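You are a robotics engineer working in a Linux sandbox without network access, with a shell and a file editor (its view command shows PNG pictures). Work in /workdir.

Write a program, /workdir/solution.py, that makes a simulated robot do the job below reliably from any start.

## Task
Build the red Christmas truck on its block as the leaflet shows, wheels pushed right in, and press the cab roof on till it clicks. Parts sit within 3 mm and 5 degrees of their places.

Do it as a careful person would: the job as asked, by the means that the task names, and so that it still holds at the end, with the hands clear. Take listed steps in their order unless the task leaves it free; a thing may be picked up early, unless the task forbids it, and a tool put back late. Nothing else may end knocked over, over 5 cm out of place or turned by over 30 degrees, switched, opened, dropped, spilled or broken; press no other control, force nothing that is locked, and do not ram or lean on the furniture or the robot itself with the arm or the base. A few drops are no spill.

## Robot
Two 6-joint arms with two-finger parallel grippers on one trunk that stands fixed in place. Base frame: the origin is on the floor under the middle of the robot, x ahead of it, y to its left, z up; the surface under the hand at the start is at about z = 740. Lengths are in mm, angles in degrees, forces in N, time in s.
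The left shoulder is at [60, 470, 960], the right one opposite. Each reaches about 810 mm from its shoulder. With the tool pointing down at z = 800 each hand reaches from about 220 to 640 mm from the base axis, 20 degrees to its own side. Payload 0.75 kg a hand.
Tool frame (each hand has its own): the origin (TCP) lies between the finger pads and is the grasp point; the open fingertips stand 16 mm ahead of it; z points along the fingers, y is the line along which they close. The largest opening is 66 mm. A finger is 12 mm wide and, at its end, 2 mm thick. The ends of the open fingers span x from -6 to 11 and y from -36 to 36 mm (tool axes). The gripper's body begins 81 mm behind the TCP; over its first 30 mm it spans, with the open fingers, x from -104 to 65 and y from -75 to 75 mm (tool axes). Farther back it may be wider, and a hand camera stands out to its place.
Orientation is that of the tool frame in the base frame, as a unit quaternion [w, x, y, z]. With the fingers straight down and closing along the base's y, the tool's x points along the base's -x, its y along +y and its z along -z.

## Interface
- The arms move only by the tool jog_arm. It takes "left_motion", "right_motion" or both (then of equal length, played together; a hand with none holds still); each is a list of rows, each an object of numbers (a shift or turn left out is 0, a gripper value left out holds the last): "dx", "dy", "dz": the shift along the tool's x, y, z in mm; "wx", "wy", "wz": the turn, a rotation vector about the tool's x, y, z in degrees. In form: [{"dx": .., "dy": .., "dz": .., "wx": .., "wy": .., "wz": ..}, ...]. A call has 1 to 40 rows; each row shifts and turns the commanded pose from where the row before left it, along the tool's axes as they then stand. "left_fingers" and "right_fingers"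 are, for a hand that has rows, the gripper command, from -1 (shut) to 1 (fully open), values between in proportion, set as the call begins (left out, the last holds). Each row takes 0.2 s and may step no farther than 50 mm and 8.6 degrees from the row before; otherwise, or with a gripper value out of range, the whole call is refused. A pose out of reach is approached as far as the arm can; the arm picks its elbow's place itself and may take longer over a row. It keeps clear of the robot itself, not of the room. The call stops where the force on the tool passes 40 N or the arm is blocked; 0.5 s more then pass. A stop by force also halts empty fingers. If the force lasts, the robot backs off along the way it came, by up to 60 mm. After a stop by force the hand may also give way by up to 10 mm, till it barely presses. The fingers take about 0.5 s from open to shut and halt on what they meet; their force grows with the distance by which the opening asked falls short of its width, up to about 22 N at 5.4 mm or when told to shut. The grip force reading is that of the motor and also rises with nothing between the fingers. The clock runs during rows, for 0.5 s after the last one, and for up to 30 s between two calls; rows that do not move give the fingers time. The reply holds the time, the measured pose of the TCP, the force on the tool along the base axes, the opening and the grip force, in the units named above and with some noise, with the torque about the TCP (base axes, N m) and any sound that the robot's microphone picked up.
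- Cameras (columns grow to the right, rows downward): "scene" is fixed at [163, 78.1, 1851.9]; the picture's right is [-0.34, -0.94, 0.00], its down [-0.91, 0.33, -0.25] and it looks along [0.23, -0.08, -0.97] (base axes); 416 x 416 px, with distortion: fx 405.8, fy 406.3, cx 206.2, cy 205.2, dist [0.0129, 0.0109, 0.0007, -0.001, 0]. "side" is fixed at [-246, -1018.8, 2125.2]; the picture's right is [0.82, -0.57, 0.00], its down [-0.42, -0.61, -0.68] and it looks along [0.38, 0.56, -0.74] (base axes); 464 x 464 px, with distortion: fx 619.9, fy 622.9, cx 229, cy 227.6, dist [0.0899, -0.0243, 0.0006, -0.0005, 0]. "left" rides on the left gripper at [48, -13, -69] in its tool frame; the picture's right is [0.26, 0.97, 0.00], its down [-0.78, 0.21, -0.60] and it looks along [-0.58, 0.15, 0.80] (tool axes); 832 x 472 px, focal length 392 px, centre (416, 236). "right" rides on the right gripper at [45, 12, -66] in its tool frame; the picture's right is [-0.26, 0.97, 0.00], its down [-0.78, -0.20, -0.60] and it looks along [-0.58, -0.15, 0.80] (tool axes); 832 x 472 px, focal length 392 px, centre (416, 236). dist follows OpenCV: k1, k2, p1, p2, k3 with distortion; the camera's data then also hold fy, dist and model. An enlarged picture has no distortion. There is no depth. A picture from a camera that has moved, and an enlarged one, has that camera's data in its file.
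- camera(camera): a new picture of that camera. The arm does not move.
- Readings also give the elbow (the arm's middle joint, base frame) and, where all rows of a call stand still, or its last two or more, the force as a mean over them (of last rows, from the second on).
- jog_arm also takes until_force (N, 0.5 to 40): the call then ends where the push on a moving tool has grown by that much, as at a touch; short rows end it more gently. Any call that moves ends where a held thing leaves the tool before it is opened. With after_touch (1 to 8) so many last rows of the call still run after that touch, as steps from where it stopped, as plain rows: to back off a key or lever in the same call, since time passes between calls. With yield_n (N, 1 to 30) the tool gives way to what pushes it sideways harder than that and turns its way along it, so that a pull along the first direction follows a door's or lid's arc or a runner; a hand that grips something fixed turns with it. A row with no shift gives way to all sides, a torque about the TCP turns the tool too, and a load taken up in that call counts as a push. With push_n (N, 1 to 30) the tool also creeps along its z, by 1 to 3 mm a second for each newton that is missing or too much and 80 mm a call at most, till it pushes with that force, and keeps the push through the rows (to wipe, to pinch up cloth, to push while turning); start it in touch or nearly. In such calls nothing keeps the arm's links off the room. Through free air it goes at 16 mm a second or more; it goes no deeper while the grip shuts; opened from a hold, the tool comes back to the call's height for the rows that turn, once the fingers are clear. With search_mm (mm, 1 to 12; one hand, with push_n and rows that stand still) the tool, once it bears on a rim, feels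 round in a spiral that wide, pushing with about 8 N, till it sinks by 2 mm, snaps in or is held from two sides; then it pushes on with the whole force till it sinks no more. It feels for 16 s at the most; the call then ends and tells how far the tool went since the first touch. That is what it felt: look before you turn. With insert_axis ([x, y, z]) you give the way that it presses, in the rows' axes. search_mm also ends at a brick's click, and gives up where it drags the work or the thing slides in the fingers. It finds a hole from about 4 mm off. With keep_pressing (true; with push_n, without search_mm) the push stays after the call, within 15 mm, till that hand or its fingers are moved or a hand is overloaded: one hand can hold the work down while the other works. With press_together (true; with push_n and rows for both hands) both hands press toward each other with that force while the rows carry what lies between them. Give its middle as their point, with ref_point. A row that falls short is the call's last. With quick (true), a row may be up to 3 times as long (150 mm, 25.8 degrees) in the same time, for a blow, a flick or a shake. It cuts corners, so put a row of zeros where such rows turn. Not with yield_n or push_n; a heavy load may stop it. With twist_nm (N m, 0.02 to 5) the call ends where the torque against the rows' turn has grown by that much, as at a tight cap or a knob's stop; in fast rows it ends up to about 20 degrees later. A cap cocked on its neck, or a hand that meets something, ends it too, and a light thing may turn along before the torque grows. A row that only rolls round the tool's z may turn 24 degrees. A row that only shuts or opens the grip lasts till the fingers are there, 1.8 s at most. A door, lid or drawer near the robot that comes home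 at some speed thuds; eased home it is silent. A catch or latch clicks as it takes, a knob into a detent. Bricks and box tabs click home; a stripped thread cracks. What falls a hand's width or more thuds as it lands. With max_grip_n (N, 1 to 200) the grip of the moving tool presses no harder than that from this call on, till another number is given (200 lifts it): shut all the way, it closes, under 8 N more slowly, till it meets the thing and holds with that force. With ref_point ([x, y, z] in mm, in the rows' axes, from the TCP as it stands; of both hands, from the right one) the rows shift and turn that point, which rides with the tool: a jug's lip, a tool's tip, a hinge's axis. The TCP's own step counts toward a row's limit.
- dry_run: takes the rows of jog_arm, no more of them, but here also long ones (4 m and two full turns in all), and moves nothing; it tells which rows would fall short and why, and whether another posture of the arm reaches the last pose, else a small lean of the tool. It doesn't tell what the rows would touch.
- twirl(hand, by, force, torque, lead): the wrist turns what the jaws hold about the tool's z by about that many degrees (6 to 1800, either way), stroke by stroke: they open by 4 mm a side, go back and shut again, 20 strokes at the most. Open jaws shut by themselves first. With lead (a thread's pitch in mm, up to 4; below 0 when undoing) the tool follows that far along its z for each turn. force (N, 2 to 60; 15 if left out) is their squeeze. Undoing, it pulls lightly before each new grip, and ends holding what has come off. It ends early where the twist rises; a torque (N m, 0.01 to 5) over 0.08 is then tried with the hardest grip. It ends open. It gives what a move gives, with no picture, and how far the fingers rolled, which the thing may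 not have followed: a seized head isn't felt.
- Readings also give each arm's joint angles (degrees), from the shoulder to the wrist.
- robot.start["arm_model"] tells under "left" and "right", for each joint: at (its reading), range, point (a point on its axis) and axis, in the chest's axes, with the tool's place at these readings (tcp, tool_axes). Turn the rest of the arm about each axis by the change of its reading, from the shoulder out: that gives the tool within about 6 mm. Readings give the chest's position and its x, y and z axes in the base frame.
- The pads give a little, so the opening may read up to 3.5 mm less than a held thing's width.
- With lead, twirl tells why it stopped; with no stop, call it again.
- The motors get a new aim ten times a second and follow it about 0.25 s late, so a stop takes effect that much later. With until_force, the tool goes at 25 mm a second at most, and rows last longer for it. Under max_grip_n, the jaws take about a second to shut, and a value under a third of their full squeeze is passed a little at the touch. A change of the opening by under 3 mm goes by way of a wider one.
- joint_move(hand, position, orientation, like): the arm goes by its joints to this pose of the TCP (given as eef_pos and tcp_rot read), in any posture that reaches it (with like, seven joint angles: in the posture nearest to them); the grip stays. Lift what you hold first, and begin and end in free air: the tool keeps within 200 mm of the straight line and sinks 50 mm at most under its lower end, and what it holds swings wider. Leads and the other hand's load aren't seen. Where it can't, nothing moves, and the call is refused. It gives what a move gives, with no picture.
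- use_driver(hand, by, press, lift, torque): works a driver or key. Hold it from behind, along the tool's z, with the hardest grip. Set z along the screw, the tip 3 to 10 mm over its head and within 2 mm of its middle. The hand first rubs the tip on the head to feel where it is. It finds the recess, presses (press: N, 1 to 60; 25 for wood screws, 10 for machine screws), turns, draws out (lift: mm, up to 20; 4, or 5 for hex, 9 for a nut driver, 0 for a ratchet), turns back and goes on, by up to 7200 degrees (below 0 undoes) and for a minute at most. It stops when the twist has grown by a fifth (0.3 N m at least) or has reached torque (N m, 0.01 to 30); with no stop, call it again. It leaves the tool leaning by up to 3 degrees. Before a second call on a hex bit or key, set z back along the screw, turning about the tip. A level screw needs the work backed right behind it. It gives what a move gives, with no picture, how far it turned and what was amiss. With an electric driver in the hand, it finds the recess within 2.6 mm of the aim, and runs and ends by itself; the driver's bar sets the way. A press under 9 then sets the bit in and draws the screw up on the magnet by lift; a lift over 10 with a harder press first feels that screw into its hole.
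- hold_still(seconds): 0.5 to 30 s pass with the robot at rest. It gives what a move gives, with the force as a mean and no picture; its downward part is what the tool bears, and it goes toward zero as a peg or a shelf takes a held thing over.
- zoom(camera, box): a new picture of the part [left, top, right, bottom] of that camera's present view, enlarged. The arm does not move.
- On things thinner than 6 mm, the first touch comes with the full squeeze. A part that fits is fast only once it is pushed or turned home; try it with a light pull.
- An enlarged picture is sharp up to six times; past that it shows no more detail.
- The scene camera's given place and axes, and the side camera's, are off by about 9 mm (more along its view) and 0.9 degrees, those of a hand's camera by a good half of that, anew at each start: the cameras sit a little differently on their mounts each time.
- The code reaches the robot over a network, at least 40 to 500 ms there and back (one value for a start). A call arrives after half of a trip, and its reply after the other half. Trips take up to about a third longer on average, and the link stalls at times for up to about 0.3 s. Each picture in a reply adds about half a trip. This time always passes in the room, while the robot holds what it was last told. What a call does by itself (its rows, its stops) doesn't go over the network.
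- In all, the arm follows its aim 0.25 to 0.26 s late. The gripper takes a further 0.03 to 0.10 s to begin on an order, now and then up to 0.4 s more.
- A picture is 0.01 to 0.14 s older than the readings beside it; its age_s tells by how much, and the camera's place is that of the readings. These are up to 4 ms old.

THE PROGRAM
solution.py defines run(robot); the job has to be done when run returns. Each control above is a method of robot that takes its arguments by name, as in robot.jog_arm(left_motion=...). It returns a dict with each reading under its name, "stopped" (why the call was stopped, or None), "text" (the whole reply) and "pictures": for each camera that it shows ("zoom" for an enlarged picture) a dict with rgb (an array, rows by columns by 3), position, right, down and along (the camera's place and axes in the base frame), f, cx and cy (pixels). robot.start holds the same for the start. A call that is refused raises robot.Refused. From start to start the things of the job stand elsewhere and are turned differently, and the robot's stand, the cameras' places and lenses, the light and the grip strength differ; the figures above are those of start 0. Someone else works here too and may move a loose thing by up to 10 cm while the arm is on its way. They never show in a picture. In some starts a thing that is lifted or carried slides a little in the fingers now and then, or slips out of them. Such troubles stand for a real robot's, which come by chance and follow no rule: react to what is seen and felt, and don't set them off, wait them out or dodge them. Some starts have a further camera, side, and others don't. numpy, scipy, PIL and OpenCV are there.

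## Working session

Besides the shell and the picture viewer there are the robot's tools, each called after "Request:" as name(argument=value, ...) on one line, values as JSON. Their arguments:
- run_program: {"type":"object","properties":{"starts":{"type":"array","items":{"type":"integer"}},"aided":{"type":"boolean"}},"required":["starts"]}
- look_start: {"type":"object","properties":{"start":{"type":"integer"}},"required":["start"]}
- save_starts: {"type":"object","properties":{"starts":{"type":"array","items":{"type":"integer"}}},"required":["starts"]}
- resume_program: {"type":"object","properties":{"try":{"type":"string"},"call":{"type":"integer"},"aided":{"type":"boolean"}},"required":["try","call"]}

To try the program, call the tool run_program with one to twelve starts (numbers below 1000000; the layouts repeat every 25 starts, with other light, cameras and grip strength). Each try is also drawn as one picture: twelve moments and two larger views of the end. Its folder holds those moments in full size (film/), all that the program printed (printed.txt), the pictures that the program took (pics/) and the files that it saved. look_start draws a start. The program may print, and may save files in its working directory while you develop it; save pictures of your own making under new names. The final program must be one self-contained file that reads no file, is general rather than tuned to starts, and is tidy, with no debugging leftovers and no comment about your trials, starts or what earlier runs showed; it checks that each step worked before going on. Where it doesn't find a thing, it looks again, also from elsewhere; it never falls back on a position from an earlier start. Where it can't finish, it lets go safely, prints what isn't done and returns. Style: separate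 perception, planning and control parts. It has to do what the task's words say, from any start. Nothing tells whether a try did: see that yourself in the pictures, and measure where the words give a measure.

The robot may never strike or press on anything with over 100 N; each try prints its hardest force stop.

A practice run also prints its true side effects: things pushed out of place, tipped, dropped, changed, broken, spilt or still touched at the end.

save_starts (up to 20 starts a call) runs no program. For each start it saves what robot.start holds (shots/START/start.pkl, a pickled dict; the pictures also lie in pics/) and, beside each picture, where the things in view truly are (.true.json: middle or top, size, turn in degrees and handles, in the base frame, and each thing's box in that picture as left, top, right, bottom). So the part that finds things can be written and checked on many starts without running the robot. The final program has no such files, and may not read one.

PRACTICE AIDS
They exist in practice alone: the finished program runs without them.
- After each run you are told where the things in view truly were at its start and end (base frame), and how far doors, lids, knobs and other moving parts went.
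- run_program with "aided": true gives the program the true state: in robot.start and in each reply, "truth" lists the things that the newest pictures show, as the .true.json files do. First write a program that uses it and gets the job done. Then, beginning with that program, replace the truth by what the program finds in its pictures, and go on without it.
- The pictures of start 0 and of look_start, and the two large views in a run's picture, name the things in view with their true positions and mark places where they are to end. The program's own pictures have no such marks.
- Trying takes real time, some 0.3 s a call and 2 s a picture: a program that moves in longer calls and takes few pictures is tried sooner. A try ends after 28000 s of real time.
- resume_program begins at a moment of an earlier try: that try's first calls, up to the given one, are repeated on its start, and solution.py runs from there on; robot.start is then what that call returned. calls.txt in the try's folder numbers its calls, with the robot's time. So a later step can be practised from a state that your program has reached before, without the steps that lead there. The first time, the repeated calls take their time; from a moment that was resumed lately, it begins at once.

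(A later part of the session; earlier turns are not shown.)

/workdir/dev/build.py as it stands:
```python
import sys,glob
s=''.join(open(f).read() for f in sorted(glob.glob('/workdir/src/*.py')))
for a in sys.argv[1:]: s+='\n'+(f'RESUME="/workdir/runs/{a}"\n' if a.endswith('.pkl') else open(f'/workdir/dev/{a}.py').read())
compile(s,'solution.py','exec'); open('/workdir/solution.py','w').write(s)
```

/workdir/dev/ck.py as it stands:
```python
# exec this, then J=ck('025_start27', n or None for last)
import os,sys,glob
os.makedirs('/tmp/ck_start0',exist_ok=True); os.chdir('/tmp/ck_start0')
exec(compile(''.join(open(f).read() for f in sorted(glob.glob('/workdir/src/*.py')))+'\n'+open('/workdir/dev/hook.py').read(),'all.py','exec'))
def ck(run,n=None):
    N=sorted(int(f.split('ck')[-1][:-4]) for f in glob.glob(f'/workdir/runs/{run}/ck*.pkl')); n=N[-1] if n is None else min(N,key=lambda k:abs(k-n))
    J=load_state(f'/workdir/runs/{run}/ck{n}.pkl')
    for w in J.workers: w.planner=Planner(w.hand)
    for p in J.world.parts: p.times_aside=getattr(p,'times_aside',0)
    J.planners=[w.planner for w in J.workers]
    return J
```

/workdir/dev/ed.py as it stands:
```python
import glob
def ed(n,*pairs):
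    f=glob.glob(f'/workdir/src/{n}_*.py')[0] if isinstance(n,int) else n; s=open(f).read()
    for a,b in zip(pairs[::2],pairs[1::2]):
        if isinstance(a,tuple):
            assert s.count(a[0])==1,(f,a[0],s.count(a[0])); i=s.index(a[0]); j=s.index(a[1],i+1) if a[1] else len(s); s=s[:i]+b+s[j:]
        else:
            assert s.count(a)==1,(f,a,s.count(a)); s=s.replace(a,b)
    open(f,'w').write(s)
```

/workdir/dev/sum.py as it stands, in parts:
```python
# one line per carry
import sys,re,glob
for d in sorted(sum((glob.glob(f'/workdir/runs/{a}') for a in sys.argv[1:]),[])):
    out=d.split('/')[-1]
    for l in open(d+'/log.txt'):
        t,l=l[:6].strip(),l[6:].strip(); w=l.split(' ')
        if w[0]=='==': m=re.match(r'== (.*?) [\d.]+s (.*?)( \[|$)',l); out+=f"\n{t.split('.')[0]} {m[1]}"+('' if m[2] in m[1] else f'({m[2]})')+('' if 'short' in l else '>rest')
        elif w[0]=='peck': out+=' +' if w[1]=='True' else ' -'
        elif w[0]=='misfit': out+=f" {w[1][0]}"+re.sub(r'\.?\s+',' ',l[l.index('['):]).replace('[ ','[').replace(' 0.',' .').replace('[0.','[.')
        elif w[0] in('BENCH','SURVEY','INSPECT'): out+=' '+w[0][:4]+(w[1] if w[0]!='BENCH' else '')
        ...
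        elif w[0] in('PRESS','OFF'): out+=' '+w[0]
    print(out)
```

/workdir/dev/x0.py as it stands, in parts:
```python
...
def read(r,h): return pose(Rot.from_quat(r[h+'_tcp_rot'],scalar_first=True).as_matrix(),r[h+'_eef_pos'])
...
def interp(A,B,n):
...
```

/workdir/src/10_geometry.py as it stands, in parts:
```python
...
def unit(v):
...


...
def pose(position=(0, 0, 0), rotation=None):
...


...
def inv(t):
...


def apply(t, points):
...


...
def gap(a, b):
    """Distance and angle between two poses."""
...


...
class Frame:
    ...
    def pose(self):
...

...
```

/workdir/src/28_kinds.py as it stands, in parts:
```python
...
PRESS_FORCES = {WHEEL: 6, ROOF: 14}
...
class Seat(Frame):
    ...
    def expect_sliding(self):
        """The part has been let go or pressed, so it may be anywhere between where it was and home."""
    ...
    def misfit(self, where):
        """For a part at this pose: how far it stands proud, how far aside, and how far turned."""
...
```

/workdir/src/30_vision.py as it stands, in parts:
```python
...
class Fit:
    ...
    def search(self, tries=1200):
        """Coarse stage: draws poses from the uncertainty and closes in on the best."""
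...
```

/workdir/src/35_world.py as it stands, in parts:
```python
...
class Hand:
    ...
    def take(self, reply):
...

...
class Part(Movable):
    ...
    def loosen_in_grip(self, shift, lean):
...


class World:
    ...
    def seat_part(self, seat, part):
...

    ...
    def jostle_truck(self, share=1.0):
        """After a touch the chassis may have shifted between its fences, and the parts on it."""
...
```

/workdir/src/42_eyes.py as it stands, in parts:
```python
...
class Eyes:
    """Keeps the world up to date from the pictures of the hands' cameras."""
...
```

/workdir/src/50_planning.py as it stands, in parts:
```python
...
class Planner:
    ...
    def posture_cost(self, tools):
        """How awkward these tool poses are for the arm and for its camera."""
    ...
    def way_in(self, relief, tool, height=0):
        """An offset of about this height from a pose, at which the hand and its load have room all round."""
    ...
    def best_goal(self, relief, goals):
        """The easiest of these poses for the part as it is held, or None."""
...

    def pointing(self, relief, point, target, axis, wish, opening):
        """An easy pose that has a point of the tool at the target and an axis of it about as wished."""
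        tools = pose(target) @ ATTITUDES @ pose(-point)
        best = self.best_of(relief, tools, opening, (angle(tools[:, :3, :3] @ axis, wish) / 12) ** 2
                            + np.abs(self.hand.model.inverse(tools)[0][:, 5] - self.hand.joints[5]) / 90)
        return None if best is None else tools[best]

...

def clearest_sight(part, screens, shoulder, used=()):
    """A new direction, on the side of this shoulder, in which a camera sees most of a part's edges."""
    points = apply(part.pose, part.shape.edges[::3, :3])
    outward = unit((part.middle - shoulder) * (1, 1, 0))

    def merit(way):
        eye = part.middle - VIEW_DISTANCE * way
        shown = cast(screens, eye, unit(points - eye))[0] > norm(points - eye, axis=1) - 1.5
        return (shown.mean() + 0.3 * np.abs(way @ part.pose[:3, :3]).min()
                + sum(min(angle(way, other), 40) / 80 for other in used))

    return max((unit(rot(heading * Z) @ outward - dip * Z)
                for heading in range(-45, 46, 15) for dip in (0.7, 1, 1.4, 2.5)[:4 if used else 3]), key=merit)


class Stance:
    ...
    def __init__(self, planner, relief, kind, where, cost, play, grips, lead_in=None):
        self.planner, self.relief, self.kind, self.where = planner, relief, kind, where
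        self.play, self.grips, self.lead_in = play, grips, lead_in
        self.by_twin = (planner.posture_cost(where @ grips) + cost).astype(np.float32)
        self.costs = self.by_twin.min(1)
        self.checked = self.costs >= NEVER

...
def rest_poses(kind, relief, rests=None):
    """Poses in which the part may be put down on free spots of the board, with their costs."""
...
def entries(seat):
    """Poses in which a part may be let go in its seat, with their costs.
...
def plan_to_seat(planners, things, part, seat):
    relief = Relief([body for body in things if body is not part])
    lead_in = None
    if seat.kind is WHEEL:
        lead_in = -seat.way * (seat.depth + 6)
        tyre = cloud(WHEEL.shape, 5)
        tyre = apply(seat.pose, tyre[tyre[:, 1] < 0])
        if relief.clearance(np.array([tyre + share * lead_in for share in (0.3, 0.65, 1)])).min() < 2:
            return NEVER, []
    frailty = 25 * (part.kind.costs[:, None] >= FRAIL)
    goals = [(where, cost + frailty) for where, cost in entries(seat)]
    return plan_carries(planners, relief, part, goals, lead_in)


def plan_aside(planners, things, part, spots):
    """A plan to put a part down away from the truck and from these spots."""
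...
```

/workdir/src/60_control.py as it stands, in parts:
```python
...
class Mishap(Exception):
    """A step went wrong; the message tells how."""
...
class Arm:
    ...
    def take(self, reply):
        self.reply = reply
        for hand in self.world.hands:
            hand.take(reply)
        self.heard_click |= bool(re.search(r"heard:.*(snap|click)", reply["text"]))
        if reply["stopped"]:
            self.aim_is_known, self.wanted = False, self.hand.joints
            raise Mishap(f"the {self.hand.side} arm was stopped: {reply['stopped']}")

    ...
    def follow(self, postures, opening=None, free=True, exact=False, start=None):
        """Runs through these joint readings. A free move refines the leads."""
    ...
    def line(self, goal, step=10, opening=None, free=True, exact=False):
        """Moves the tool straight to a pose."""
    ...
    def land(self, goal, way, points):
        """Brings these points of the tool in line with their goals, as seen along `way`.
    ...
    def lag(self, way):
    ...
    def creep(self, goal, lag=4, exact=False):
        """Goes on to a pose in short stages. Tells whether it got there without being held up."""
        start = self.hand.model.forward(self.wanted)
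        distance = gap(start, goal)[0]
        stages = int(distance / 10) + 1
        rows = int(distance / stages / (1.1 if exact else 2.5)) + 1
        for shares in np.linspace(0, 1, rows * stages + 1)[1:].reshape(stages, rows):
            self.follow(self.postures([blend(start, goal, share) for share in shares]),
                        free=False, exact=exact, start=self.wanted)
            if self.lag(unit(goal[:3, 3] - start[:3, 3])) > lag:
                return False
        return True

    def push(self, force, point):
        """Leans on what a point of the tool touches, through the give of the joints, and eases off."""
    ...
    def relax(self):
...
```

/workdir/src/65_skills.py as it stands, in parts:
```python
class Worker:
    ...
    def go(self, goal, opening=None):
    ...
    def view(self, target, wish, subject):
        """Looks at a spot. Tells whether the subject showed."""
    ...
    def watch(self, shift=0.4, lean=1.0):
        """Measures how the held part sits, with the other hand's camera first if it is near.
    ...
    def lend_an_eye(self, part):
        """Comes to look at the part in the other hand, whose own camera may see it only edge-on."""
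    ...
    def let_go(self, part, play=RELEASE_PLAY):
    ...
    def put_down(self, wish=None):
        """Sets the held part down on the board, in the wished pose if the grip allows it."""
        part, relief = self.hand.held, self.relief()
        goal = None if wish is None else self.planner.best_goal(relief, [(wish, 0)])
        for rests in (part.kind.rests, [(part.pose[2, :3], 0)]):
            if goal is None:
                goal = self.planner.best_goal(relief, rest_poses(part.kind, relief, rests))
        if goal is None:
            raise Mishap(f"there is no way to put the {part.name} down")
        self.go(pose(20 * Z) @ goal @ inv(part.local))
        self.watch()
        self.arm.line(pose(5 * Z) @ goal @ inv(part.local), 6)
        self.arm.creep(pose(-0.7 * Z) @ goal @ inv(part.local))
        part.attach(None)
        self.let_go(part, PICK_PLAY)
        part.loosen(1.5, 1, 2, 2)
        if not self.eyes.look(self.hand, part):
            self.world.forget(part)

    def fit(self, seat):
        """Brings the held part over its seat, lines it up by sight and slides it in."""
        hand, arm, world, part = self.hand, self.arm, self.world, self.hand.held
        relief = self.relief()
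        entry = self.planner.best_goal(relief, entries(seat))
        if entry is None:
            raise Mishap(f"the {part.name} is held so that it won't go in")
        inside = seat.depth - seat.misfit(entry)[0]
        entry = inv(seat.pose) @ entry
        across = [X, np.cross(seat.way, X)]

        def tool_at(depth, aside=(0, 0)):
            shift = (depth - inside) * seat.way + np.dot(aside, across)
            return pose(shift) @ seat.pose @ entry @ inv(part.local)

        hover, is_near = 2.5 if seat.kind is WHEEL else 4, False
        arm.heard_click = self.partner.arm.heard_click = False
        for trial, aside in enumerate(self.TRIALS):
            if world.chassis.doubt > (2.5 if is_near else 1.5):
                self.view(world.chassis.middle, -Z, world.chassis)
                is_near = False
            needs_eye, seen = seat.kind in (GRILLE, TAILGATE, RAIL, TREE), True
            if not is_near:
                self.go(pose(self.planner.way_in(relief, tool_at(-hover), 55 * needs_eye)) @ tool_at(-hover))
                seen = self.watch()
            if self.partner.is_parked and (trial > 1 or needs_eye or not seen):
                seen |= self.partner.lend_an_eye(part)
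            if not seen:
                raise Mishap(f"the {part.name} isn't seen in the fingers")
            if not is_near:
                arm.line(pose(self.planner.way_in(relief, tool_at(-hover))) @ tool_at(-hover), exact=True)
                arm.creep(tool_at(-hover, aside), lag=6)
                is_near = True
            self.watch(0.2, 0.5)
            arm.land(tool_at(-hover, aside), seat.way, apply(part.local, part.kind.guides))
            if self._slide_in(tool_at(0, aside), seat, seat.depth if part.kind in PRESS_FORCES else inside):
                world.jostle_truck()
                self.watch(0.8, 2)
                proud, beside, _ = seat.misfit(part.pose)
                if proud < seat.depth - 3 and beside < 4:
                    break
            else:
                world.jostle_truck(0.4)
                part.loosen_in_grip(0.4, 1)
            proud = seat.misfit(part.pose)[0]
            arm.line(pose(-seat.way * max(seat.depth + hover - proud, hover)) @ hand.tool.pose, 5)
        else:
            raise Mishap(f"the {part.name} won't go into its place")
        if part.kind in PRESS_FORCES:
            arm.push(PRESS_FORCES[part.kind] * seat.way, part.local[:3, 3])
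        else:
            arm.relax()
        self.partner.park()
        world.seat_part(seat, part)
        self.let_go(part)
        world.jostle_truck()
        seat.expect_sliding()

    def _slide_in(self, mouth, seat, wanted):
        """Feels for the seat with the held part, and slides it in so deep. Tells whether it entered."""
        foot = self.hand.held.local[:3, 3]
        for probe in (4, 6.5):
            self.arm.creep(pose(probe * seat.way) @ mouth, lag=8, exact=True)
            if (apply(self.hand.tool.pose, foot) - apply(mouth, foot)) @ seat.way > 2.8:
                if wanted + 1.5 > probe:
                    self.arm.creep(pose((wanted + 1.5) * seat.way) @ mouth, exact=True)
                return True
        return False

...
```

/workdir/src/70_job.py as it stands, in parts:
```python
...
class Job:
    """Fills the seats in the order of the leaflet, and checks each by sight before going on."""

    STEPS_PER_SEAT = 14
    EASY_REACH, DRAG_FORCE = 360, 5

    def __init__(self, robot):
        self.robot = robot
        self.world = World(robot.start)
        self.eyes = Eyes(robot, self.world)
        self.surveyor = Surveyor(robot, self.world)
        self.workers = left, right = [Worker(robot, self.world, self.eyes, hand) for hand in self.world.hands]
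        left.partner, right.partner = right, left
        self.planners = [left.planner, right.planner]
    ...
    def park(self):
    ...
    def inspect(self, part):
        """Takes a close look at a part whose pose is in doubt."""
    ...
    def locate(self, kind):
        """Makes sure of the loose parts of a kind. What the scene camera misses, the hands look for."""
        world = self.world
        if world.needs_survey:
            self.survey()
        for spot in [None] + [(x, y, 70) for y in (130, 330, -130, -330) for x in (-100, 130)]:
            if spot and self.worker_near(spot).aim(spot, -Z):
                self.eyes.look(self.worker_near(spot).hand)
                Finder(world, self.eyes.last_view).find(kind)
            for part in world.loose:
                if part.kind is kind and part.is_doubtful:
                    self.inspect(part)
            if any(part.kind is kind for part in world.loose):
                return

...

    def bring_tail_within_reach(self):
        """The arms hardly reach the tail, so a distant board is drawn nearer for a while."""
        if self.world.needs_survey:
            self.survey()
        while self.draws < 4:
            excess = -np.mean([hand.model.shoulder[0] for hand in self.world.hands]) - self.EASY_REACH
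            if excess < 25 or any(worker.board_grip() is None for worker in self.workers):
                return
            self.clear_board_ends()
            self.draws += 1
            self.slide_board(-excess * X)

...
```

View /tmp/a.png

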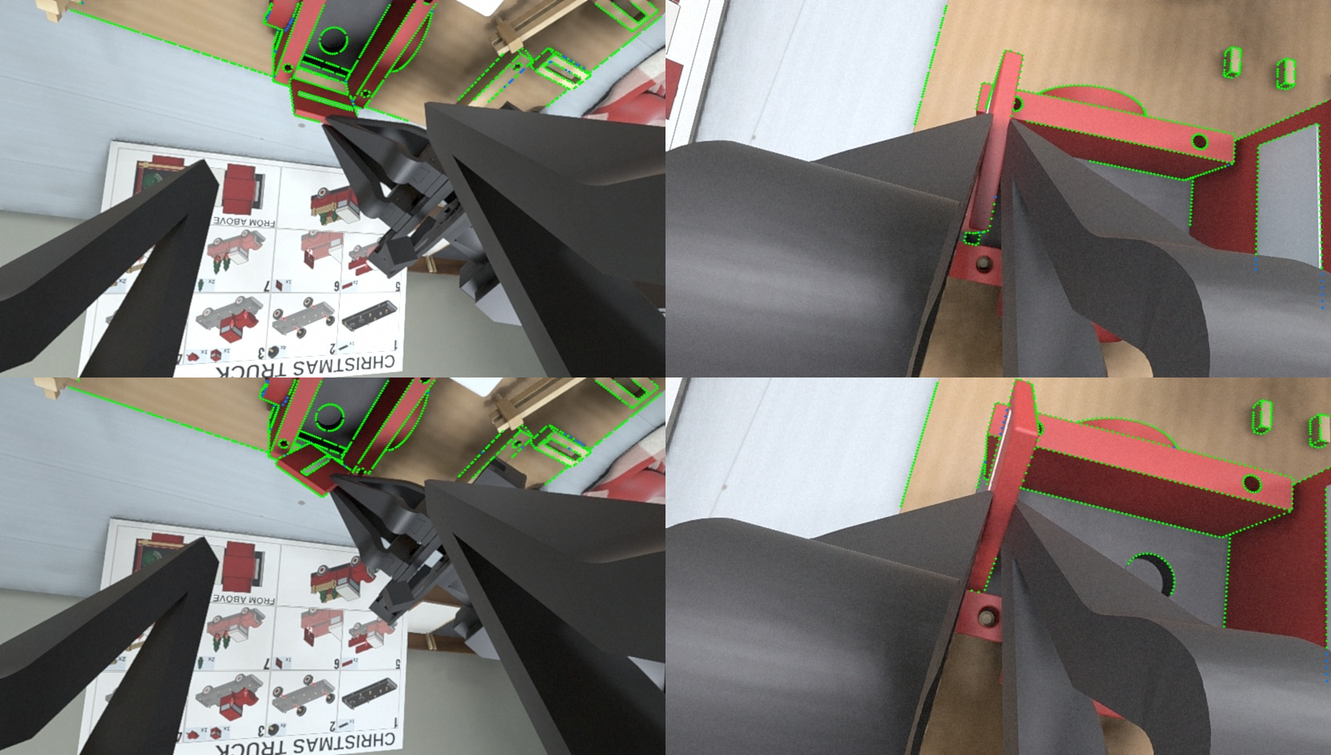

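```bash
cd /workdir && grep -h INSPECT runs/02[79]*/log.txt runs/030*/log.txt | sed -E 's/.*-> //' | awk '{print $1,$NF}' | sort | tr '\n' ';'; echo; grep -B1 -A1 "creep False" runs/029_start{50,68,77,95,97}/log.txt runs/030*/log.txt | grep -A1 "creep False" | grep -B1 -E "watch" | grep creep | cut -c6-80; grep -n "def eased" -A22 src/10_geometry.py; grep -n "def reconsider" -A48 src/55_survey.py; python dev/sum.py '030*'
```

```text
bed 0.81;bed 0.81;roof 0.77;roof 0.79;roof 0.80;roof 0.80;roof 0.82;stake 0.49;stake 0.62;stake 0.65;stake 0.66;stake 0.66;stake 0.67;stake 0.68;stake 0.68;stake 0.68;stake 0.68;stake 0.69;stake 0.69;stake 0.69;stake 0.70;stake 0.70;stake 0.70;stake 0.71;stake 0.72;stake 0.72;stake 0.72;stake 0.73;stake 0.73;stake 0.73;stake 0.75;stake 0.75;stake 0.76;stake 0.78;stake 0.78;stake 0.79;tailgate 0.73;tailgate 0.73;tailgate 0.74;tailgate 0.74;tailgate 0.75;tailgate 0.75;tailgate 0.75;tailgate 0.75;tailgate 0.75;tailgate 0.75;tailgate 0.75;tailgate 0.76;tailgate 0.76;tree 0.69;tree 0.69;tree 0.69;tree 0.70;tree 0.70;tree 0.70;tree 0.71;tree 0.72;tree 0.72;tree 0.74;tree 0.74;tree 0.75;tree 0.75;tree 0.75;tree 0.76;tree 0.76;tree 0.77;tree 0.77;tree 0.79;tree 0.79;tree 0.79;wheel 0.71;wheel 0.79;
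029_start95/log.txt: 963.0  creep False [0.8 1. 8.2]
029_start97/log.txt:1320.7  creep False [1.4 1.2 7.1]
030_start34/log.txt: 936.9  creep False [ 1. -1.9 30.4]
030_start44/log.txt: 913.0  creep False [ 1.4 -0.3 6.8]
225:    def eased(self, tool):
226-        """The pose, leant a little about the TCP if the elbow would otherwise be too straight."""
227-        if tool.ndim > 2:
228-            return np.array([self.eased(one) for one in tool])
229-        longest = (self.upper + self.fore) * np.cos(self.EASY_ELBOW / 2 * RAD)
230-        reach = tool[:3, 3] - self.shoulder
231-        lean, turned = rot(0.2 * unit(np.cross(tool[:3, 2], reach))), tool[:3, :3]
232-        for _ in range(60):
233-            if norm(reach - self.hand * turned[:, 2]) < longest:
234-                break
235-            turned = lean @ turned
236-        return pose(tool[:3, 3], turned)
221:def reconsider(world, part, views):
222-    """Works a doubtful part's pose out afresh from several near views. Tells whether it is there at all."""
223-    kind, random = part.kind, np.random.default_rng(0)
224-    world.parts.remove(part)
225-    finders = [Finder(world, view) for view in views]
226-    world.parts.append(part)
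227-    places = HOLDERS.get(kind, []) + [seat.pose for seat in world.seats if seat.kind is kind and not seat.part]
228-    poses = [part.pose, *(place for place in places if gap(place, part.pose)[0] < 60)]
229-    for finder in finders:
230-        poses += list(finder.guesses(kind, unit(part.middle - finder.eye)))
231-    spread = spread_about(kind.shape.middle, np.eye(3), (2, 2, 2, 8 if kind is RAIL else 4, 4, 4))
232-    slack = {view.camera: (0.7, 0.7, 0.7, 0.01, 0.01, 0.01) for view in views[1:]}
233-    skin = cloud(kind.shape, 5)
234-
235-    def rated(where):
236-        part.pose = where
237-        fit = Fit(views, [part], world.things, {part: spread, **slack}).search(400).refine(most=250)
238-        points = apply(part.pose, skin)
239-        is_plugged_in = any(gap(place, part.pose)[0] < 4 for place in places)
240-        lift = 0 if is_plugged_in else np.min(points[:, 2] - finders[0].ground.under(points))
241-        score = edges_explained(views, part, world.things) * np.interp(lift, (-12, -2, 4, 15), (0.5, 1, 1, 0.6))
242-        out = score, fit.support()[0], part.pose
243-        fit.undo()
244-        return out
245-
246-    best = []
247-    for _ in range(3):
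248-        best = sorted(best + [rated(where) for where in poses], key=lambda rating: -rating[0])[:3]
249-        poses = [twisted(where, twist) for _, _, where in best
250-                 for twist in random.multivariate_normal(np.zeros(6), 3 * spread, 3)]
251-        poses += [where @ kind.lookalike for _, _, where in best if kind.lookalike is not None]
252-    _, part.match, part.pose = best[0]
253-    part.spread = spread / 9
254-    return part.match > Eyes.GOOD_MATCH
255-
256-
257-class Surveyor:
258-    """Looks over the whole bench with the scene camera, while the arms are out of its way."""
259-
260-    PIXELS_PER_MM = 1.3
261-
262-    def __init__(self, robot, world):
263-        self.robot, self.world = robot, world
264-
265-    def _overview(self):
266-        return self.robot.camera(camera="scene")["pictures"]["scene"]
267-
268-    def _mosaic(self, overview):
269-        """One sharp view of the bench, put together from enlargements of like exposure."""
030_start34 SURVL1
9 front left wheel + f[1.2 .8 .8] c[.7 .5 .8]
103 front right wheel + f[1.6 .9 1 ] c[.7 .3 1 ] BENC BENC SURVL34
313 rear right wheel(bed side)>rest
345 rear right wheel + f[1.4 1.2 .5] c[.3 .2 1.9]
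400 rear left wheel + f[1.1 .6 .5] c[.8 .2 1.3]
463 cab - f[12.5 2.9 .8] - f[11.8 1.5 .3] + f[.4 .5 .4] c[.3 .2 .1]
563 hood + f[.2 .2 .4] c[-0.4 .3 .2]
622 roof TEXT ['heard: snap'] + f[1.1 .4 .4] c[.9 .2 1.2]
681 grille + f[4.4 .4 .9] c[1.1 .2 .4]
752 left bed side f[6.4 1 4 ] + f[5.4 1 3.7] c[-0.3 .5 .5]
822 right bed side + f[.2 .2 .5] c[0 .3 .2]
892 tailgate f[4.8 2.7 8 ] OFF OFF OFF OFF - f[13.9 3.7 6 ] ! the left arm can't reach
989 tailgate>rest ! the tailgate lies otherwise than it seemed
1003 tailgate>rest ! the tailgate lies otherwise than it seemed
1014 tailgate>rest
1047 tailgate + f[.5 .9 1.5] c[.1 .3 .6]
1145 rear tree - f[10 3.3 1.1] + f[.7 .8 .3] c[.6 .1 .2]
1237 front tree + f[.5 .4 .3] c[.3 .3 .4] INSPL162 INSPL166
1358 left stake rail f[6.8 2.7 8 ] + f[7.6 2.8 6.7] c[1.7 1.4 3.5]
1425 right stake rail + f[.1 .1 .3] c[.4 .2 .1] c[.6 1.6 1.1] c[1.1 1 2.1] PRESS c[.8 .4 1.7] c[-0.1 .3 .4] c[.2 .2 .6] c[.6 .2 .6] c[-0.3 .2 .2] c[.1 .3 .7] c[.4 .2 .1] c[.7 .3 .2] c[.4 .4 .3] c[.8 1.3 1.4] c[.9 1 1 ] c[-0.2 .3 .4] c[.2 .2 .2] BENC BENC SURVL207 END cpu 119 MB 589
030_start39 SURVL1
11 front left wheel + f[.9 .4 .7] c[.6 .4 1.3]
96 front right wheel + f[0 .3 .5] c[.4 .4 .8]
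172 rear right wheel>rest
209 rear right wheel + f[0 .9 .2] c[.4 .3 2.1]
268 rear left wheel>rest
303 rear left wheel + f[2.1 .9 .9] c[1 .5 1.3] PRESS c[.4 .2 .7]
382 cab + f[.5 .4 .4] c[.3 .2 .4]
444 hood + f[-0.2 .5 .6] c[-0.2 .5 .2] INSPL63
521 roof TEXT ['heard: snap'] + f[.4 .5 .5] c[.2 .3 1.7]
575 grille + f[1.8 .2 .5] c[.8 .2 .3]
648 left bed side f[5.7 1.9 8 ] + f[3.6 1.8 7.5] c[-0.3 .5 .1]
721 right bed side>rest
755 right bed side + f[0 .5 .5] c[-0.2 .4 .2]
811 tailgate + f[.9 .4 .9] c[.5 .5 1.8]
894 rear tree + f[1.4 .7 .3] c[.5 .6 .1]
965 front tree + f[.6 .3 .1] c[.4 .3 .5] INSPL133 INSPL137
1079 left stake rail + f[-0 .6 .9] c[.2 .2 .3]
1165 right stake rail>rest
1208 right stake rail>rest BENC SURVL160 INSPL164
1262 right stake rail>rest ! there is no way to put the stake rail down ! there is no way to put the stake rail down ! there is no way to put the stake rail down ! there is no way to put the stake rail down BENC SURVL171 INSPL175
1314 right stake rail>rest
1354 right stake rail>rest
1393 right stake rail - f[14.9 3 .8] + f[-0 .3 .2] c[.3 .3 .1] c[1.2 1.3 1 ] PRESS c[.8 .3 1.2] c[1.1 1.2 1.1] PRESS c[1.1 .5 1.5] c[-0.2 .5 .3] c[.4 0 .6] c[.7 .1 .4] c[-0.4 .1 .4] c[.1 .7 1.2] c[.2 .3 .1] c[.7 .2 .3] c[.4 .1 .4] c[.8 1 1.4] c[.7 1.3 1.2] c[-0.2 .2 .2] c[.2 .3 .2] END cpu 150 MB 591
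030_start42 SURVL1
11 front left wheel + f[.4 .5 .5] c[.5 .5 1 ]
101 front right wheel + f[1.5 .6 1.3] c[1.1 .5 1.4] PRESS c[.5 .3 1.3] ! the stake rail lies otherwise than it seeme ! the fingers missed the stake rail BENC BENC SURVL35
351 rear right wheel - f[20 4.2 1.2] - f[20.8 4 1.2] + f[6 1.9 1.2] c[5.9 .3 1.8] PRESS c[.2 .4 2.5]
506 rear left wheel + f[2.6 .7 1.6] c[2 .7 1.4] PRESS c[.3 .3 1.5]
581 cab + f[.5 .2 .5] c[.2 .2 .2]
647 hood + f[0 .6 .2] c[-0.3 .6 .2]
694 roof - f[6.8 .8 .5] - f[8.5 3.1 1 ] - f[8.7 2.5 .7] - f[7.6 1.5 1 ] TEXT ['heard: snap'] + f[.4 .6 .6] c[.5 .2 1.3]
860 grille + f[4.3 .2 1.4] c[1.3 .2 1 ]
923 left bed side + f[-0.3 .1 .3] c[-0.3 .3 .2]
974 right bed side - f[10.6 1 .4] + f[1 .6 .2] c[-0.2 .2 .3]
1046 tailgate - f[10.1 2 .6] - f[9.9 2.1 .8] - f[10.2 3.3 .9] + f[.5 .4 .8] c[-0.1 .3 .6] INSPL134
1190 rear tree + f[.4 .7 .8] c[.8 .2 .1]
1274 front tree>rest
1319 front tree + f[.8 .8 .1] c[.6 .1 .1] INSPL163 INSPL167
1421 left stake rail>rest ! the stake rail lies otherwise than it seeme
1436 left stake rail>rest
1470 left stake rail + f[.4 .8 .9] c[.2 .6 1.3]
1554 right stake rail>rest ! the stake rail is no longer where it was BENC SURVL186 INSPL190
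1595 right stake rail + f[.4 .3 .5] c[0 .3 .5] c[.9 1.2 1.5] PRESS c[.7 .1 1.5] c[.6 1.1 1.3] c[-0.3 .6 .1] c[.4 .1 .4] c[.8 .6 1.4] c[-0.3 .5 .1] c[.1 .6 .3] c[.5 .5 0 ] c[.6 .6 .2] c[.1 .3 .1] c[.6 1.4 1.1] c[.5 1.3 1.2] c[-0 .2 .2] c[-0.1 .3 .3] BENC BENC SURVL222 END cpu 153 MB 584
030_start44 SURVL1
9 front left wheel + f[1.1 .9 .4] c[.7 .5 1 ]
99 front right wheel + f[.4 .7 .1] c[.7 .5 1.2] ! the fingers missed the board's chock ! the fingers missed the board's chock ! the fingers missed the board's chock ! the fingers missed the board's chock
283 rear right wheel + f[2.2 .9 .8] c[.8 .3 1.3]
357 rear left wheel + f[1.1 1 .4] c[.6 .3 .6]
420 cab - f[11.3 1.4 .6] + f[.5 .3 .2] c[.4 .4 .1]
499 hood - f[11 1.7 .6] + f[-0 .5 .2] c[-0.4 .6 .1]
575 roof - f[8.8 2.5 1 ] - f[8.5 2.6 .9] TEXT ['heard: snap'] - f[6.5 1.4 .6] OFF OFF TEXT ['heard: pop'] - f[8.5 3 1.5] TEXT ['heard: snap'] + f[.7 .4 .1] c[1.3 .6 1.5]
737 grille ! the fingers missed the grille
765 grille ! the grille lies otherwise than it seemed
779 grille + f[4.4 .4 .4] c[1.6 .2 .4]
842 left bed side>rest
876 left bed side f[5.7 1.9 8 ] - f[9.5 2.1 8.2] - f[11.3 3.1 7.9] - f[9.8 2.7 8.1] + f[6.2 2.5 8.3] c[-0.2 .6 .4]
1018 right bed side>rest
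1058 right bed side f[5.7 1.9 8 ] - f[10.3 2.1 8.5] + f[4.5 2.2 8.3] c[-0 .6 .3]
1156 tailgate(None)>rest ! no tailgate can be brought to its place BENC SURVL123 INSPL127
1180 tailgate(None)>rest ! no tailgate can be brought to its place BENC SURVL128 INSPL132
1206 tailgate(None)>rest ! no tailgate can be brought to its place BENC SURVL133 INSPL137
1231 tailgate(None)>rest ! no tailgate can be brought to its place BENC SURVL138 INSPL142
1258 tailgate(None)>rest ! no tailgate can be brought to its place BENC SURVL143 INSPL147
1284 tailgate(None)>rest ! no tailgate can be brought to its place BENC SURVL148 INSPL152
1310 tailgate(None)>rest ! no tailgate can be brought to its place BENC SURVL153 INSPL157
1337 tailgate(None)>rest ! no tailgate can be brought to its place BENC SURVL158 INSPL162
1363 tailgate(None)>rest ! no tailgate can be brought to its place BENC SURVL163 INSPL167
1391 tailgate(None)>rest ! no tailgate can be brought to its place BENC SURVL168 INSPL172
1419 tailgate(None)>rest ! no tailgate can be brought to its place BENC SURVL173 INSPL177
1445 tailgate(None)>rest ! no tailgate can be brought to its place BENC SURVL178 INSPL182
1472 tailgate(None)>rest ! no tailgate can be brought to its place BENC SURVL183 INSPL187
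1499 tailgate(None)>rest ! no tailgate can be brought to its place BENC SURVL188 END cpu 205 MB 571
030_start49 SURVL1
12 front left wheel - f[19.3 1.1 .9] + f[.2 .8 .2] c[.4 .4 1 ]
136 front right wheel + f[4.2 1 2.1] c[3.9 .6 1.8] PRESS c[.6 .2 1.4] BENC BENC SURVL27
322 rear right wheel + f[2.4 1 1 ] c[.7 .2 2.3]
418 rear left wheel + f[.4 1 .9] c[.4 .6 1.5]
489 cab + f[1.3 .4 .1] c[.3 .4 .3]
555 hood TEXT ['stopped in row 9 (left hand): the held thin ! the left arm was stopped: stopped in row 9  BENC SURVL53
591 hood + f[-0.2 .6 .5] c[-0.1 .6 .3]
669 roof - f[6.8 1.1 .7] TEXT ['heard: snap'] + f[.5 .2 .4] c[.3 .1 .9]
755 grille - f[9.3 .8 .2] - f[10.6 2.7 .8] + f[3.4 .2 1.2] c[.9 .1 .2]
864 left bed side + f[1.7 .5 .5] c[-0.4 .2 .2]
931 right bed side TEXT ['stopped in row 11 (right hand): the held th ! the right arm was stopped: stopped in row 1 BENC SURVL94 INSPL98
998 right bed side>rest
1045 right bed side + f[0 1.2 .5] c[0 .2 .1]
1114 tailgate - f[10.2 3.2 1.4] + f[.1 .5 .5] c[.1 .1 1 ]
1243 rear tree + f[1.4 1.1 1.1] c[.7 .3 .1]
1331 front tree - f[8.5 4.7 1.2] + f[1.7 1 .4] c[.6 .4 .2] INSPL148 INSPL152
1484 left stake rail f[7 1.3 4 ] + f[7.1 1.5 4.5] c[.6 .1 .2]
1589 right stake rail>rest BENC SURVL168 INSPL172
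1671 right stake rail>rest
1715 right stake rail - f[11.8 1.5 .4] + f[-0.2 .3 .4] c[.1 .1 .3] c[.3 2.3 1.1] PRESS c[.8 .2 1.2] c[1.3 1.3 1.3] PRESS c[.7 .6 1.1] c[-0.1 .6 .3] c[.5 .1 .5] c[.6 .2 1 ] c[-0.4 .2 .2] c[.1 .7 .6] c[.4 .4 .1] c[.6 .4 .2] c[.4 .3 .1] c[1.1 .9 1.2] PRESS c[.7 .2 1.3] c[.9 1.4 .9] PRESS c[1 .3 1.2] c[-0.4 .1 .3] c[.1 .2 .1] BENC BENC SURVL216 END cpu 158 MB 586
030_start88 SURVL1
12 front left wheel - f[19.7 1.6 1.1] - f[20.8 1.3 1.1] + f[.1 1 .4] c[1 .5 1.1] PRESS c[.6 .3 .9]
169 front right wheel + f[.1 .7 .5] c[.5 .4 1 ] BENC BENC SURVL30
311 rear right wheel + f[.6 1 .7] c[.5 .3 1.9]
393 rear left wheel + f[.5 .3 1 ] c[.6 .4 1.5]
473 cab + f[.6 .5 .1] c[.2 .4 .3]
539 hood + f[-0.1 .3 .4] c[-0.4 .3 .1]
601 roof - f[7.7 .9 .5] TEXT ['heard: snap'] + f[1 .2 .3] c[.6 .1 .9]
692 grille + f[4.4 1.1 .4] c[1.2 .3 .7]
775 left bed side + f[-0.4 .7 .5] c[-0.3 .1 .1]
844 right bed side + f[.1 .7 1.5] c[.2 0 .3]
912 tailgate f[4.8 2.7 8 ] - f[9.6 1.6 8.1] - f[10.2 1.4 8.7] - f[9.8 1.9 8.4] - f[9.1 1.6 7.7] - f[10.4 1.6 8.7] + f[6.3 2.9 8.9] c[.9 .3 1.7]
1113 rear tree + f[1.2 1 1.2] c[.8 .7 .4]
1192 front tree + f[1 .8 .5] c[.7 .1 .4] INSPL136 INSPL140
1324 left stake rail + f[2.3 1 1.1] c[.8 .3 .6]
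1415 right stake rail>rest
1461 right stake rail + f[-0.1 .4 .4] c[.3 .3 .3] c[1.2 .9 1.6] PRESS c[.8 .1 1.4] c[1.2 1.1 1.6] PRESS c[.9 .6 1.5] c[-0.1 .6 .3] c[.5 .1 .3] c[.8 .6 .9] c[-0.4 .2 .3] c[.1 .6 1 ] c[.4 .3 .1] c[.5 .7 .1] c[.3 .4 .2] c[.8 .8 1.4] c[.6 1.1 1 ] c[-0.3 .3 .3] c[.1 .2 .2] BENC BENC SURVL189 END cpu 117 MB 577
```

```bash
cd /workdir && cat > /tmp/e.py <<'E'
exec(open('/workdir/dev/ed.py').read())
ed(65,('    def fit(self, seat):','    def _slide_in('),
'''    def fit(self, seat):
        """Puts the held part into its seat and lets go of it."""
        arm, world, part = self.arm, self.world, self.hand.held
        arm.heard_click = self.partner.arm.heard_click = False
        trials = enumerate(self.TRIALS)
        if not any(self._insert(seat, trials) for _ in range(4)):
            raise Mishap(f"the {part.name} won't go into its place")
        if part.kind in PRESS_FORCES:
            arm.push(PRESS_FORCES[part.kind] * seat.way, part.local[:3, 3])
        else:
            arm.relax()
        self.partner.park()
        world.seat_part(seat, part)
        self.let_go(part)
        world.jostle_truck()
        seat.expect_sliding()

    def _insert(self, seat, trials):
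        """Brings the held part over its seat, lines it up by sight and slides it in.

        Tells whether it went in. If it shifts in the fingers first, its way in must be chosen anew.
        """
        hand, arm, world, part = self.hand, self.arm, self.world, self.hand.held
        relief = self.relief()
        entry = self.planner.best_goal(relief, entries(seat))
        if entry is None:
            raise Mishap(f"the {part.name} is held so that it won't go in")
        inside = seat.depth - seat.misfit(entry)[0]
        entry, as_held = inv(seat.pose) @ entry, part.local
        across = [X, np.cross(seat.way, X)]

        def tool_at(depth, aside=(0, 0)):
            shift = (depth - inside) * seat.way + np.dot(aside, across)
            return pose(shift) @ seat.pose @ entry @ inv(part.local)

        hover, is_near = 2.5 if seat.kind is WHEEL else 4, False
        for trial, aside in trials:
            if world.chassis.doubt > (2.5 if is_near else 1.5):
                self.view(world.chassis.middle, -Z, world.chassis)
                is_near = False
            needs_eye, seen = seat.kind in (GRILLE, TAILGATE, RAIL, TREE), True
            if not is_near:
                self.go(pose(self.planner.way_in(relief, tool_at(-hover), 55 * needs_eye)) @ tool_at(-hover))
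                seen = self.watch()
            if self.partner.is_parked and (trial > 1 or needs_eye or not seen):
                seen |= self.partner.lend_an_eye(part)
            if not seen:
                raise Mishap(f"the {part.name} isn't seen in the fingers")
            if max(gap(as_held, part.local)) > 8:
                return False
            if not is_near:
                above = pose(self.planner.way_in(relief, tool_at(-hover))) @ tool_at(-hover, aside)
                arm.line(above, exact=True)
                is_near = arm.creep(tool_at(-hover, aside), lag=6)
                if not is_near:
                    arm.line(above, 6)
                    world.jostle_truck(0.4)
                    continue
            self.watch(0.2, 0.5)
            if max(gap(as_held, part.local)) > 8:
                return False
            arm.land(tool_at(-hover, aside), seat.way, apply(part.local, part.kind.guides))
            if self._slide_in(tool_at(0, aside), seat, seat.depth if part.kind in PRESS_FORCES else inside):
                world.jostle_truck()
                self.watch(0.8, 2)
                proud, beside, _ = seat.misfit(part.pose)
                if proud < seat.depth - 3 and beside < 4:
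                    return True
            else:
                world.jostle_truck(0.4)
                part.loosen_in_grip(0.4, 1)
            proud = seat.misfit(part.pose)[0]
            arm.line(pose(-seat.way * max(seat.depth + hover - proud, hover)) @ hand.tool.pose, 5)
        return False

''',
('''        goal = None if wish is None else''','''        if goal is None:
            raise Mishap(f"there is no way'''),
'''        goal = self.planner.rest_goal(relief, wish)
''')
ed(50,'''    def pointing(self, relief''','''    def rest_goal(self, relief, wish):
        """Where to let the held part go: in the wished pose, in a usual rest, or much as it hangs.

        If the fingers are in the way, that is a little above the board.
        """
        part = self.hand.held
        choices = [lambda: [] if wish is None else [(wish, 0)], lambda: rest_poses(part.kind, relief),
                   lambda: rest_poses(part.kind, relief, [(part.pose[2, :3], 0)])]
        for lifts, choice in zip(((0, 3, 6), (0, 3), (0, 3, 6, 12, 25)), choices):
            rests = choice()
            for lift in lifts:
                goal = self.best_goal(relief, [(pose(lift * Z) @ where, cost) for where, cost in rests])
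                if goal is not None:
                    return goal
        return None

    def pointing(self, relief''',
'''        self.by_twin = (planner.posture_cost(where @ grips) + cost).astype(np.float32)
''','''        ends = [where] if lead_in is None else [where, pose(lead_in) @ where]
        self.by_twin = (np.max([planner.posture_cost(end @ grips) for end in ends], 0) + cost).astype(np.float32)
''',
'''    lead_in = None
    if seat.kind is WHEEL:
        lead_in = -seat.way * (seat.depth + 6)
''','''    lead_in = -seat.way * (seat.depth + (36 if seat.kind is TAILGATE else 6))
    if seat.kind is WHEEL:
''')
ed(55,'return part.match > Eyes.GOOD_MATCH','return part.match > 0.53')
ed(60,'''        self.heard_click |= bool(re.search(r"heard:.*(snap|click)", reply["text"]))
''','''        for sound in re.findall(r"snap|click|pop", " ".join(re.findall(r"heard:.*", reply["text"]))):
            self.heard_click = sound != "pop"
''')
ed(70,'''    EASY_REACH, DRAG_FORCE = 360, 5
''','''    DRAG_FORCE = 5
''',
('''        for part in world.loose:
            x, y, _ = part.middle''','''    def bring_tail'''),
'''
        def is_at_risk(part):
            x, y, _ = part.middle
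            is_on_top = apply(part.pose, part.shape.corners)[:, 2].min() > -4
            return (x < -length and abs(y) < width + part.shape.radius) or (x > length - 20 and is_on_top)

        for part in filter(is_at_risk, world.loose):
            if part.is_doubtful:
                self.inspect(part)
        for part in filter(is_at_risk, world.loose):
            for carry in plan_aside(self.planners, world.things, part, [np.zeros(3)])[1][:part.times_aside < 2]:
                part.times_aside += 1
                self.take(part, carry).put_down(carry.goal)

''',
('''        while self.draws < 4:''','''            if excess < 25'''),
'''        while self.draws < 6:
            excess = excess_distance(self.world.hands)
''')
ed(50,'''def clearest_sight(''','''def excess_distance(hands):
    """How much nearer the board should be for the left arm, which takes the tailgate, to reach the tail."""
    left, right = (hand.model.shoulder for hand in hands)
    return -(left[0] + right[0]) / 2 - np.interp(left[1], (470, 520), (360, 330))


def clearest_sight(''')
E
python /tmp/e.py; grep -B6 -A6 "creep False \[0.8 1. 8.2" runs/029_start95/log.txt | cut -c1-110;  grep -B6 -A6 "creep False \[1.4 1.2 7.1" runs/029_start97/log.txt | cut -c1-110; cat > /tmp/t.py <<'E'
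exec(open('/workdir/dev/ck.py').read())
for d in sorted(glob.glob('/workdir/runs/030*')+glob.glob('/workdir/runs/029*')):
    J=ck(d.split('/')[-1],70); print(d[-7:],[h.model.shoulder for h in J.world.hands],round(excess_distance(J.world.hands)))
E
python /tmp/t.py
```

```text
 934.6  L110 pick b0.82 t0.4 c0.00/0.4 True 0.79/0.7 [ 0.2 0.1 -0.3 -0.3 -0.5 -0. ]
 937.0  L111 pick b0.84 t0.4 c0.00/0.4 True 0.76/0.7 [-0.1 0.1 0.1 0.1 0.2 -0. ]
 942.8  grip 13.3 [-0.2 1.1 -0. ]
 945.2  L112 watch b0.82 t0.4 c0.00/0.4 True 0.82/0.6 [0.1 1.5 0.7 2.8 0.1 1.1]
 945.2  misfit fit right bed side [6.4 1. 4. ]
 956.0  L113 watch b0.72 t0.2 c0.70/0.4 True 0.66/0.6 [-0. 0.4 0.2 0.8 -0.4 0.1]
 963.0  creep False [0.8 1. 8.2]
 963.0  L114 watch b0.72 t0.3 c0.67/0.4 True 0.68/0.6 [ 0. 0.1 -0. 0.1 0. 0.1]
 976.6  land [-0.5 -0. -3.5 -0.4 -0.1 -3.5]
 981.1  creep True [0.9 0.9 2.3]
 984.5  creep True [1. 0.9 4.6]
 984.5  peck False
 984.5  misfit fit right bed side [10.1 1.3 4.5]
1287.8  L143 pick b0.79 t0.4 c0.59/0.4 True 0.79/0.6 [-0.1 -0. 0.2 -0.1 -0.2 0.2]
1291.2  L144 pick b0.77 t0.3 c0.62/0.4 True 0.75/0.6 [-0.2 -0.2 0.4 0.1 -0. 0. ]
1298.2  grip 4.9 [ 0.2 -0.4 -0.5]
1300.8  L145 watch b0.77 t0.5 c0.64/0.4 True 0.82/0.8 [0.1 2. 0.4 4.8 0.1 2. ]
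1304.9  L146 watch b0.78 t0.2 c0.54/0.4 True 0.81/0.7 [ 0.1 -0.1 -0.1 -0.2 -0.1 -0. ]
1311.7  L147 view b0.82 t0.5 c0.65/0.5 True 0.67/0.9 [ 0.5 -0.5 -0.2 -0.6 0.4 0.5]
1320.7  creep False [1.4 1.2 7.1]
1320.7  L148 watch b0.78 t0.5 c0.64/0.5 True 0.65/0.8 [-1.1 0.4 -1.2 -0.4 -0.1 -0.6]
1320.7  L149 watch b0.81 t2.6 c0.38/1.2 
1332.7  land [-0.7 0.3 -0.4 -0.7 -0. -0.3]
1337.3  creep True [-0.4 -0.8 0.4]
1345.4  creep True [-0.5 -0.8 -2. ]
1345.4  peck True
start50 [array([-372. ,  517.7,  210.8]), array([-360.1, -420. ,  211.5])] 35
start63 [array([-464. ,  524.1,  219.2]), array([-462.1, -421.3,  209.2])] 133
start68 [array([-362.6,  419.3,  211.6]), array([-372.4, -509.8,  212.9])] 7
start77 [array([-423.7,  421.5,  209.9]), array([-411.8, -518.4,  210.4])] 58
start95 [array([-409.7,  421.2,  212.5]), array([-414.5, -523.7,  211.3])] 52
start97 [array([-361.5,  417.7,  211. ]), array([-363.4, -521. ,  214.6])] 2
start34 [array([-419.2,  522.2,  211.7]), array([-418.2, -415.6,  212. ])] 89
start39 [array([-364.2,  466.9,  210.6]), array([-375.2, -465.5,  209.3])] 10
start42 [array([-417. ,  367.2,  209.5]), array([-414. , -571.2,  211.5])] 55
start44 [array([-471.3,  469.2,  209. ]), array([-462.7, -471. ,  213.4])] 107
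start49 [array([-416.1,  468.7,  210.7]), array([-410.1, -471.1,  217.7])] 53
start88 [array([-464.4,  521. ,  215.2]), array([-468. , -418.6,  208.1])] 136
```

```bash
cd /workdir && cat > /tmp/e.py <<'E'
exec(open('/workdir/dev/ed.py').read())
ed(60,'''        distance = gap(start, goal)[0]
        stages''','''        distance, way = gap(start, goal)[0], unit(goal[:3, 3] - start[:3, 3])
        stages''',
'''            if self.lag(unit(goal[:3, 3] - start[:3, 3])) > lag:
                return False
''','''            if self.lag(way) > lag and not exact:
                self.follow([self.wanted], free=False, exact=True, start=self.wanted - 0.01 * self.sense)
            if self.lag(way) > lag:
                return False
''')
E
python /tmp/e.py; python dev/build.py hook truthsurvey && (timeout 550 python dev/fake.py 8 > /tmp/o1 & timeout 550 python dev/fake.py 9 >/tmp/o2; wait); cat /tmp/o1 /tmp/o2 | cut -c1-125;  python dev/build.py hook
```

```text
At the roof: no roof can be brought to its place.
CRASH                                                ~^^^^^^^^
  File "/workdir/solution.py", line 2898, in move_something
    self.locate(seat.kind)
    ~~~~~~~~~~~^^^^^^^^^^^
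  File "/workdir/solution.py", line 2841, in locate
    self.inspect(part)
    ~~~~~~~~~~~~^^^^^^
  File "/workdir/solution.py", line 2823, in inspect
    used = [unit(part.middle - view.camera.pose[:3, 3]) for view in views]
                               ^^^^^^^^^^^
AttributeError: 'NoneType' object has no attribute 'camera'

101
  12.4 == front left wheel 0.2s wheel [-64. 91. 23.] cost 5 l w46 tilt25 gaze17 skew15 spare23 at[-1. -7. -3.] short2/0
  78.6 == front right wheel 0.1s wheel [ -38. -104. 23.] cost 3 r w46 tilt20 gaze18 skew0 spare30 at[ 0. -7. -3.] short2/0
 230.0 == rear right wheel 0.2s wheel [-160. -130. 23.] cost 12 r w46 tilt0 gaze37 skew0 spare20 at[ 0. -8. -3.] short5/0
 292.0 == rear left wheel 0.8s wheel [-135. 124. 23.] cost 16 l w46 tilt20 gaze18 skew0 spare20 at[ 0. -10. -3.]
 337.8 == rear left wheel 0.1s wheel [-1. 94. 22.] cost 6 l w46 tilt20 gaze18 skew0 spare14 at[ 0. -7. -3.] short2/0
 397.0 == cab 0.1s cab [ -11. -281. 40.] cost 0 r w56 tilt0 gaze37 skew0 spare30 at[ 0. 0. 55.] short0/0
 455.3 == hood 0.1s hood [-136. 280. 19.] cost 1 l w50 tilt10 gaze27 skew0 spare21 at[-28. 0. 19.] short0/0
 522.3 == roof 0.1s None
 522.3 MISHAP no roof can be brought to its place
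 533.7 END cpu 10 MB 163

At the roof: no roof can be brought to its place.
CRASH                                                ~^^^^^^^^
  File "/workdir/solution.py", line 2898, in move_something
    self.locate(seat.kind)
    ~~~~~~~~~~~^^^^^^^^^^^
  File "/workdir/solution.py", line 2841, in locate
    self.inspect(part)
    ~~~~~~~~~~~~^^^^^^
  File "/workdir/solution.py", line 2823, in inspect
    used = [unit(part.middle - view.camera.pose[:3, 3]) for view in views]
                               ^^^^^^^^^^^
AttributeError: 'NoneType' object has no attribute 'camera'

105
  11.2 == front left wheel 0.1s wheel [-135. 124. 23.] cost 3 l w46 tilt20 gaze18 skew0 spare24 at[ 0. -7. -3.] short2/0
  78.6 == front right wheel 0.1s wheel [ -55. -124. 23.] cost 3 r w46 tilt20 gaze18 skew0 spare29 at[ 0. -7. -3.] short2/0
 319.8 == rear right wheel 0.6s bed side [ 57. -123. 17.] cost 0 r w14 tilt0 gaze37 skew0 spare38 at[ 0. 0. 30.]
 354.1 == rear right wheel 0.1s wheel [-135. -124. 23.] cost 6 r w46 tilt10 gaze27 skew0 spare24 at[ 0. -8. -3.] short2/0
 414.9 == rear left wheel 0.1s wheel [51. 92. 23.] cost 6 l w46 tilt20 gaze18 skew0 spare14 at[ 0. -7. -3.] short2/0
 483.0 == cab 0.1s cab [ 26. -281. 40.] cost 0 r w56 tilt0 gaze37 skew0 spare30 at[ 0. 0. 55.] short0/0
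 542.1 == hood 0.1s hood [-126. 278. 19.] cost 1 l w50 tilt10 gaze27 skew0 spare21 at[-28. 0. 19.] short0/0
 614.7 == roof 0.2s None
 614.7 MISHAP no roof can be brought to its place
 626.1 END cpu 12 MB 166
```

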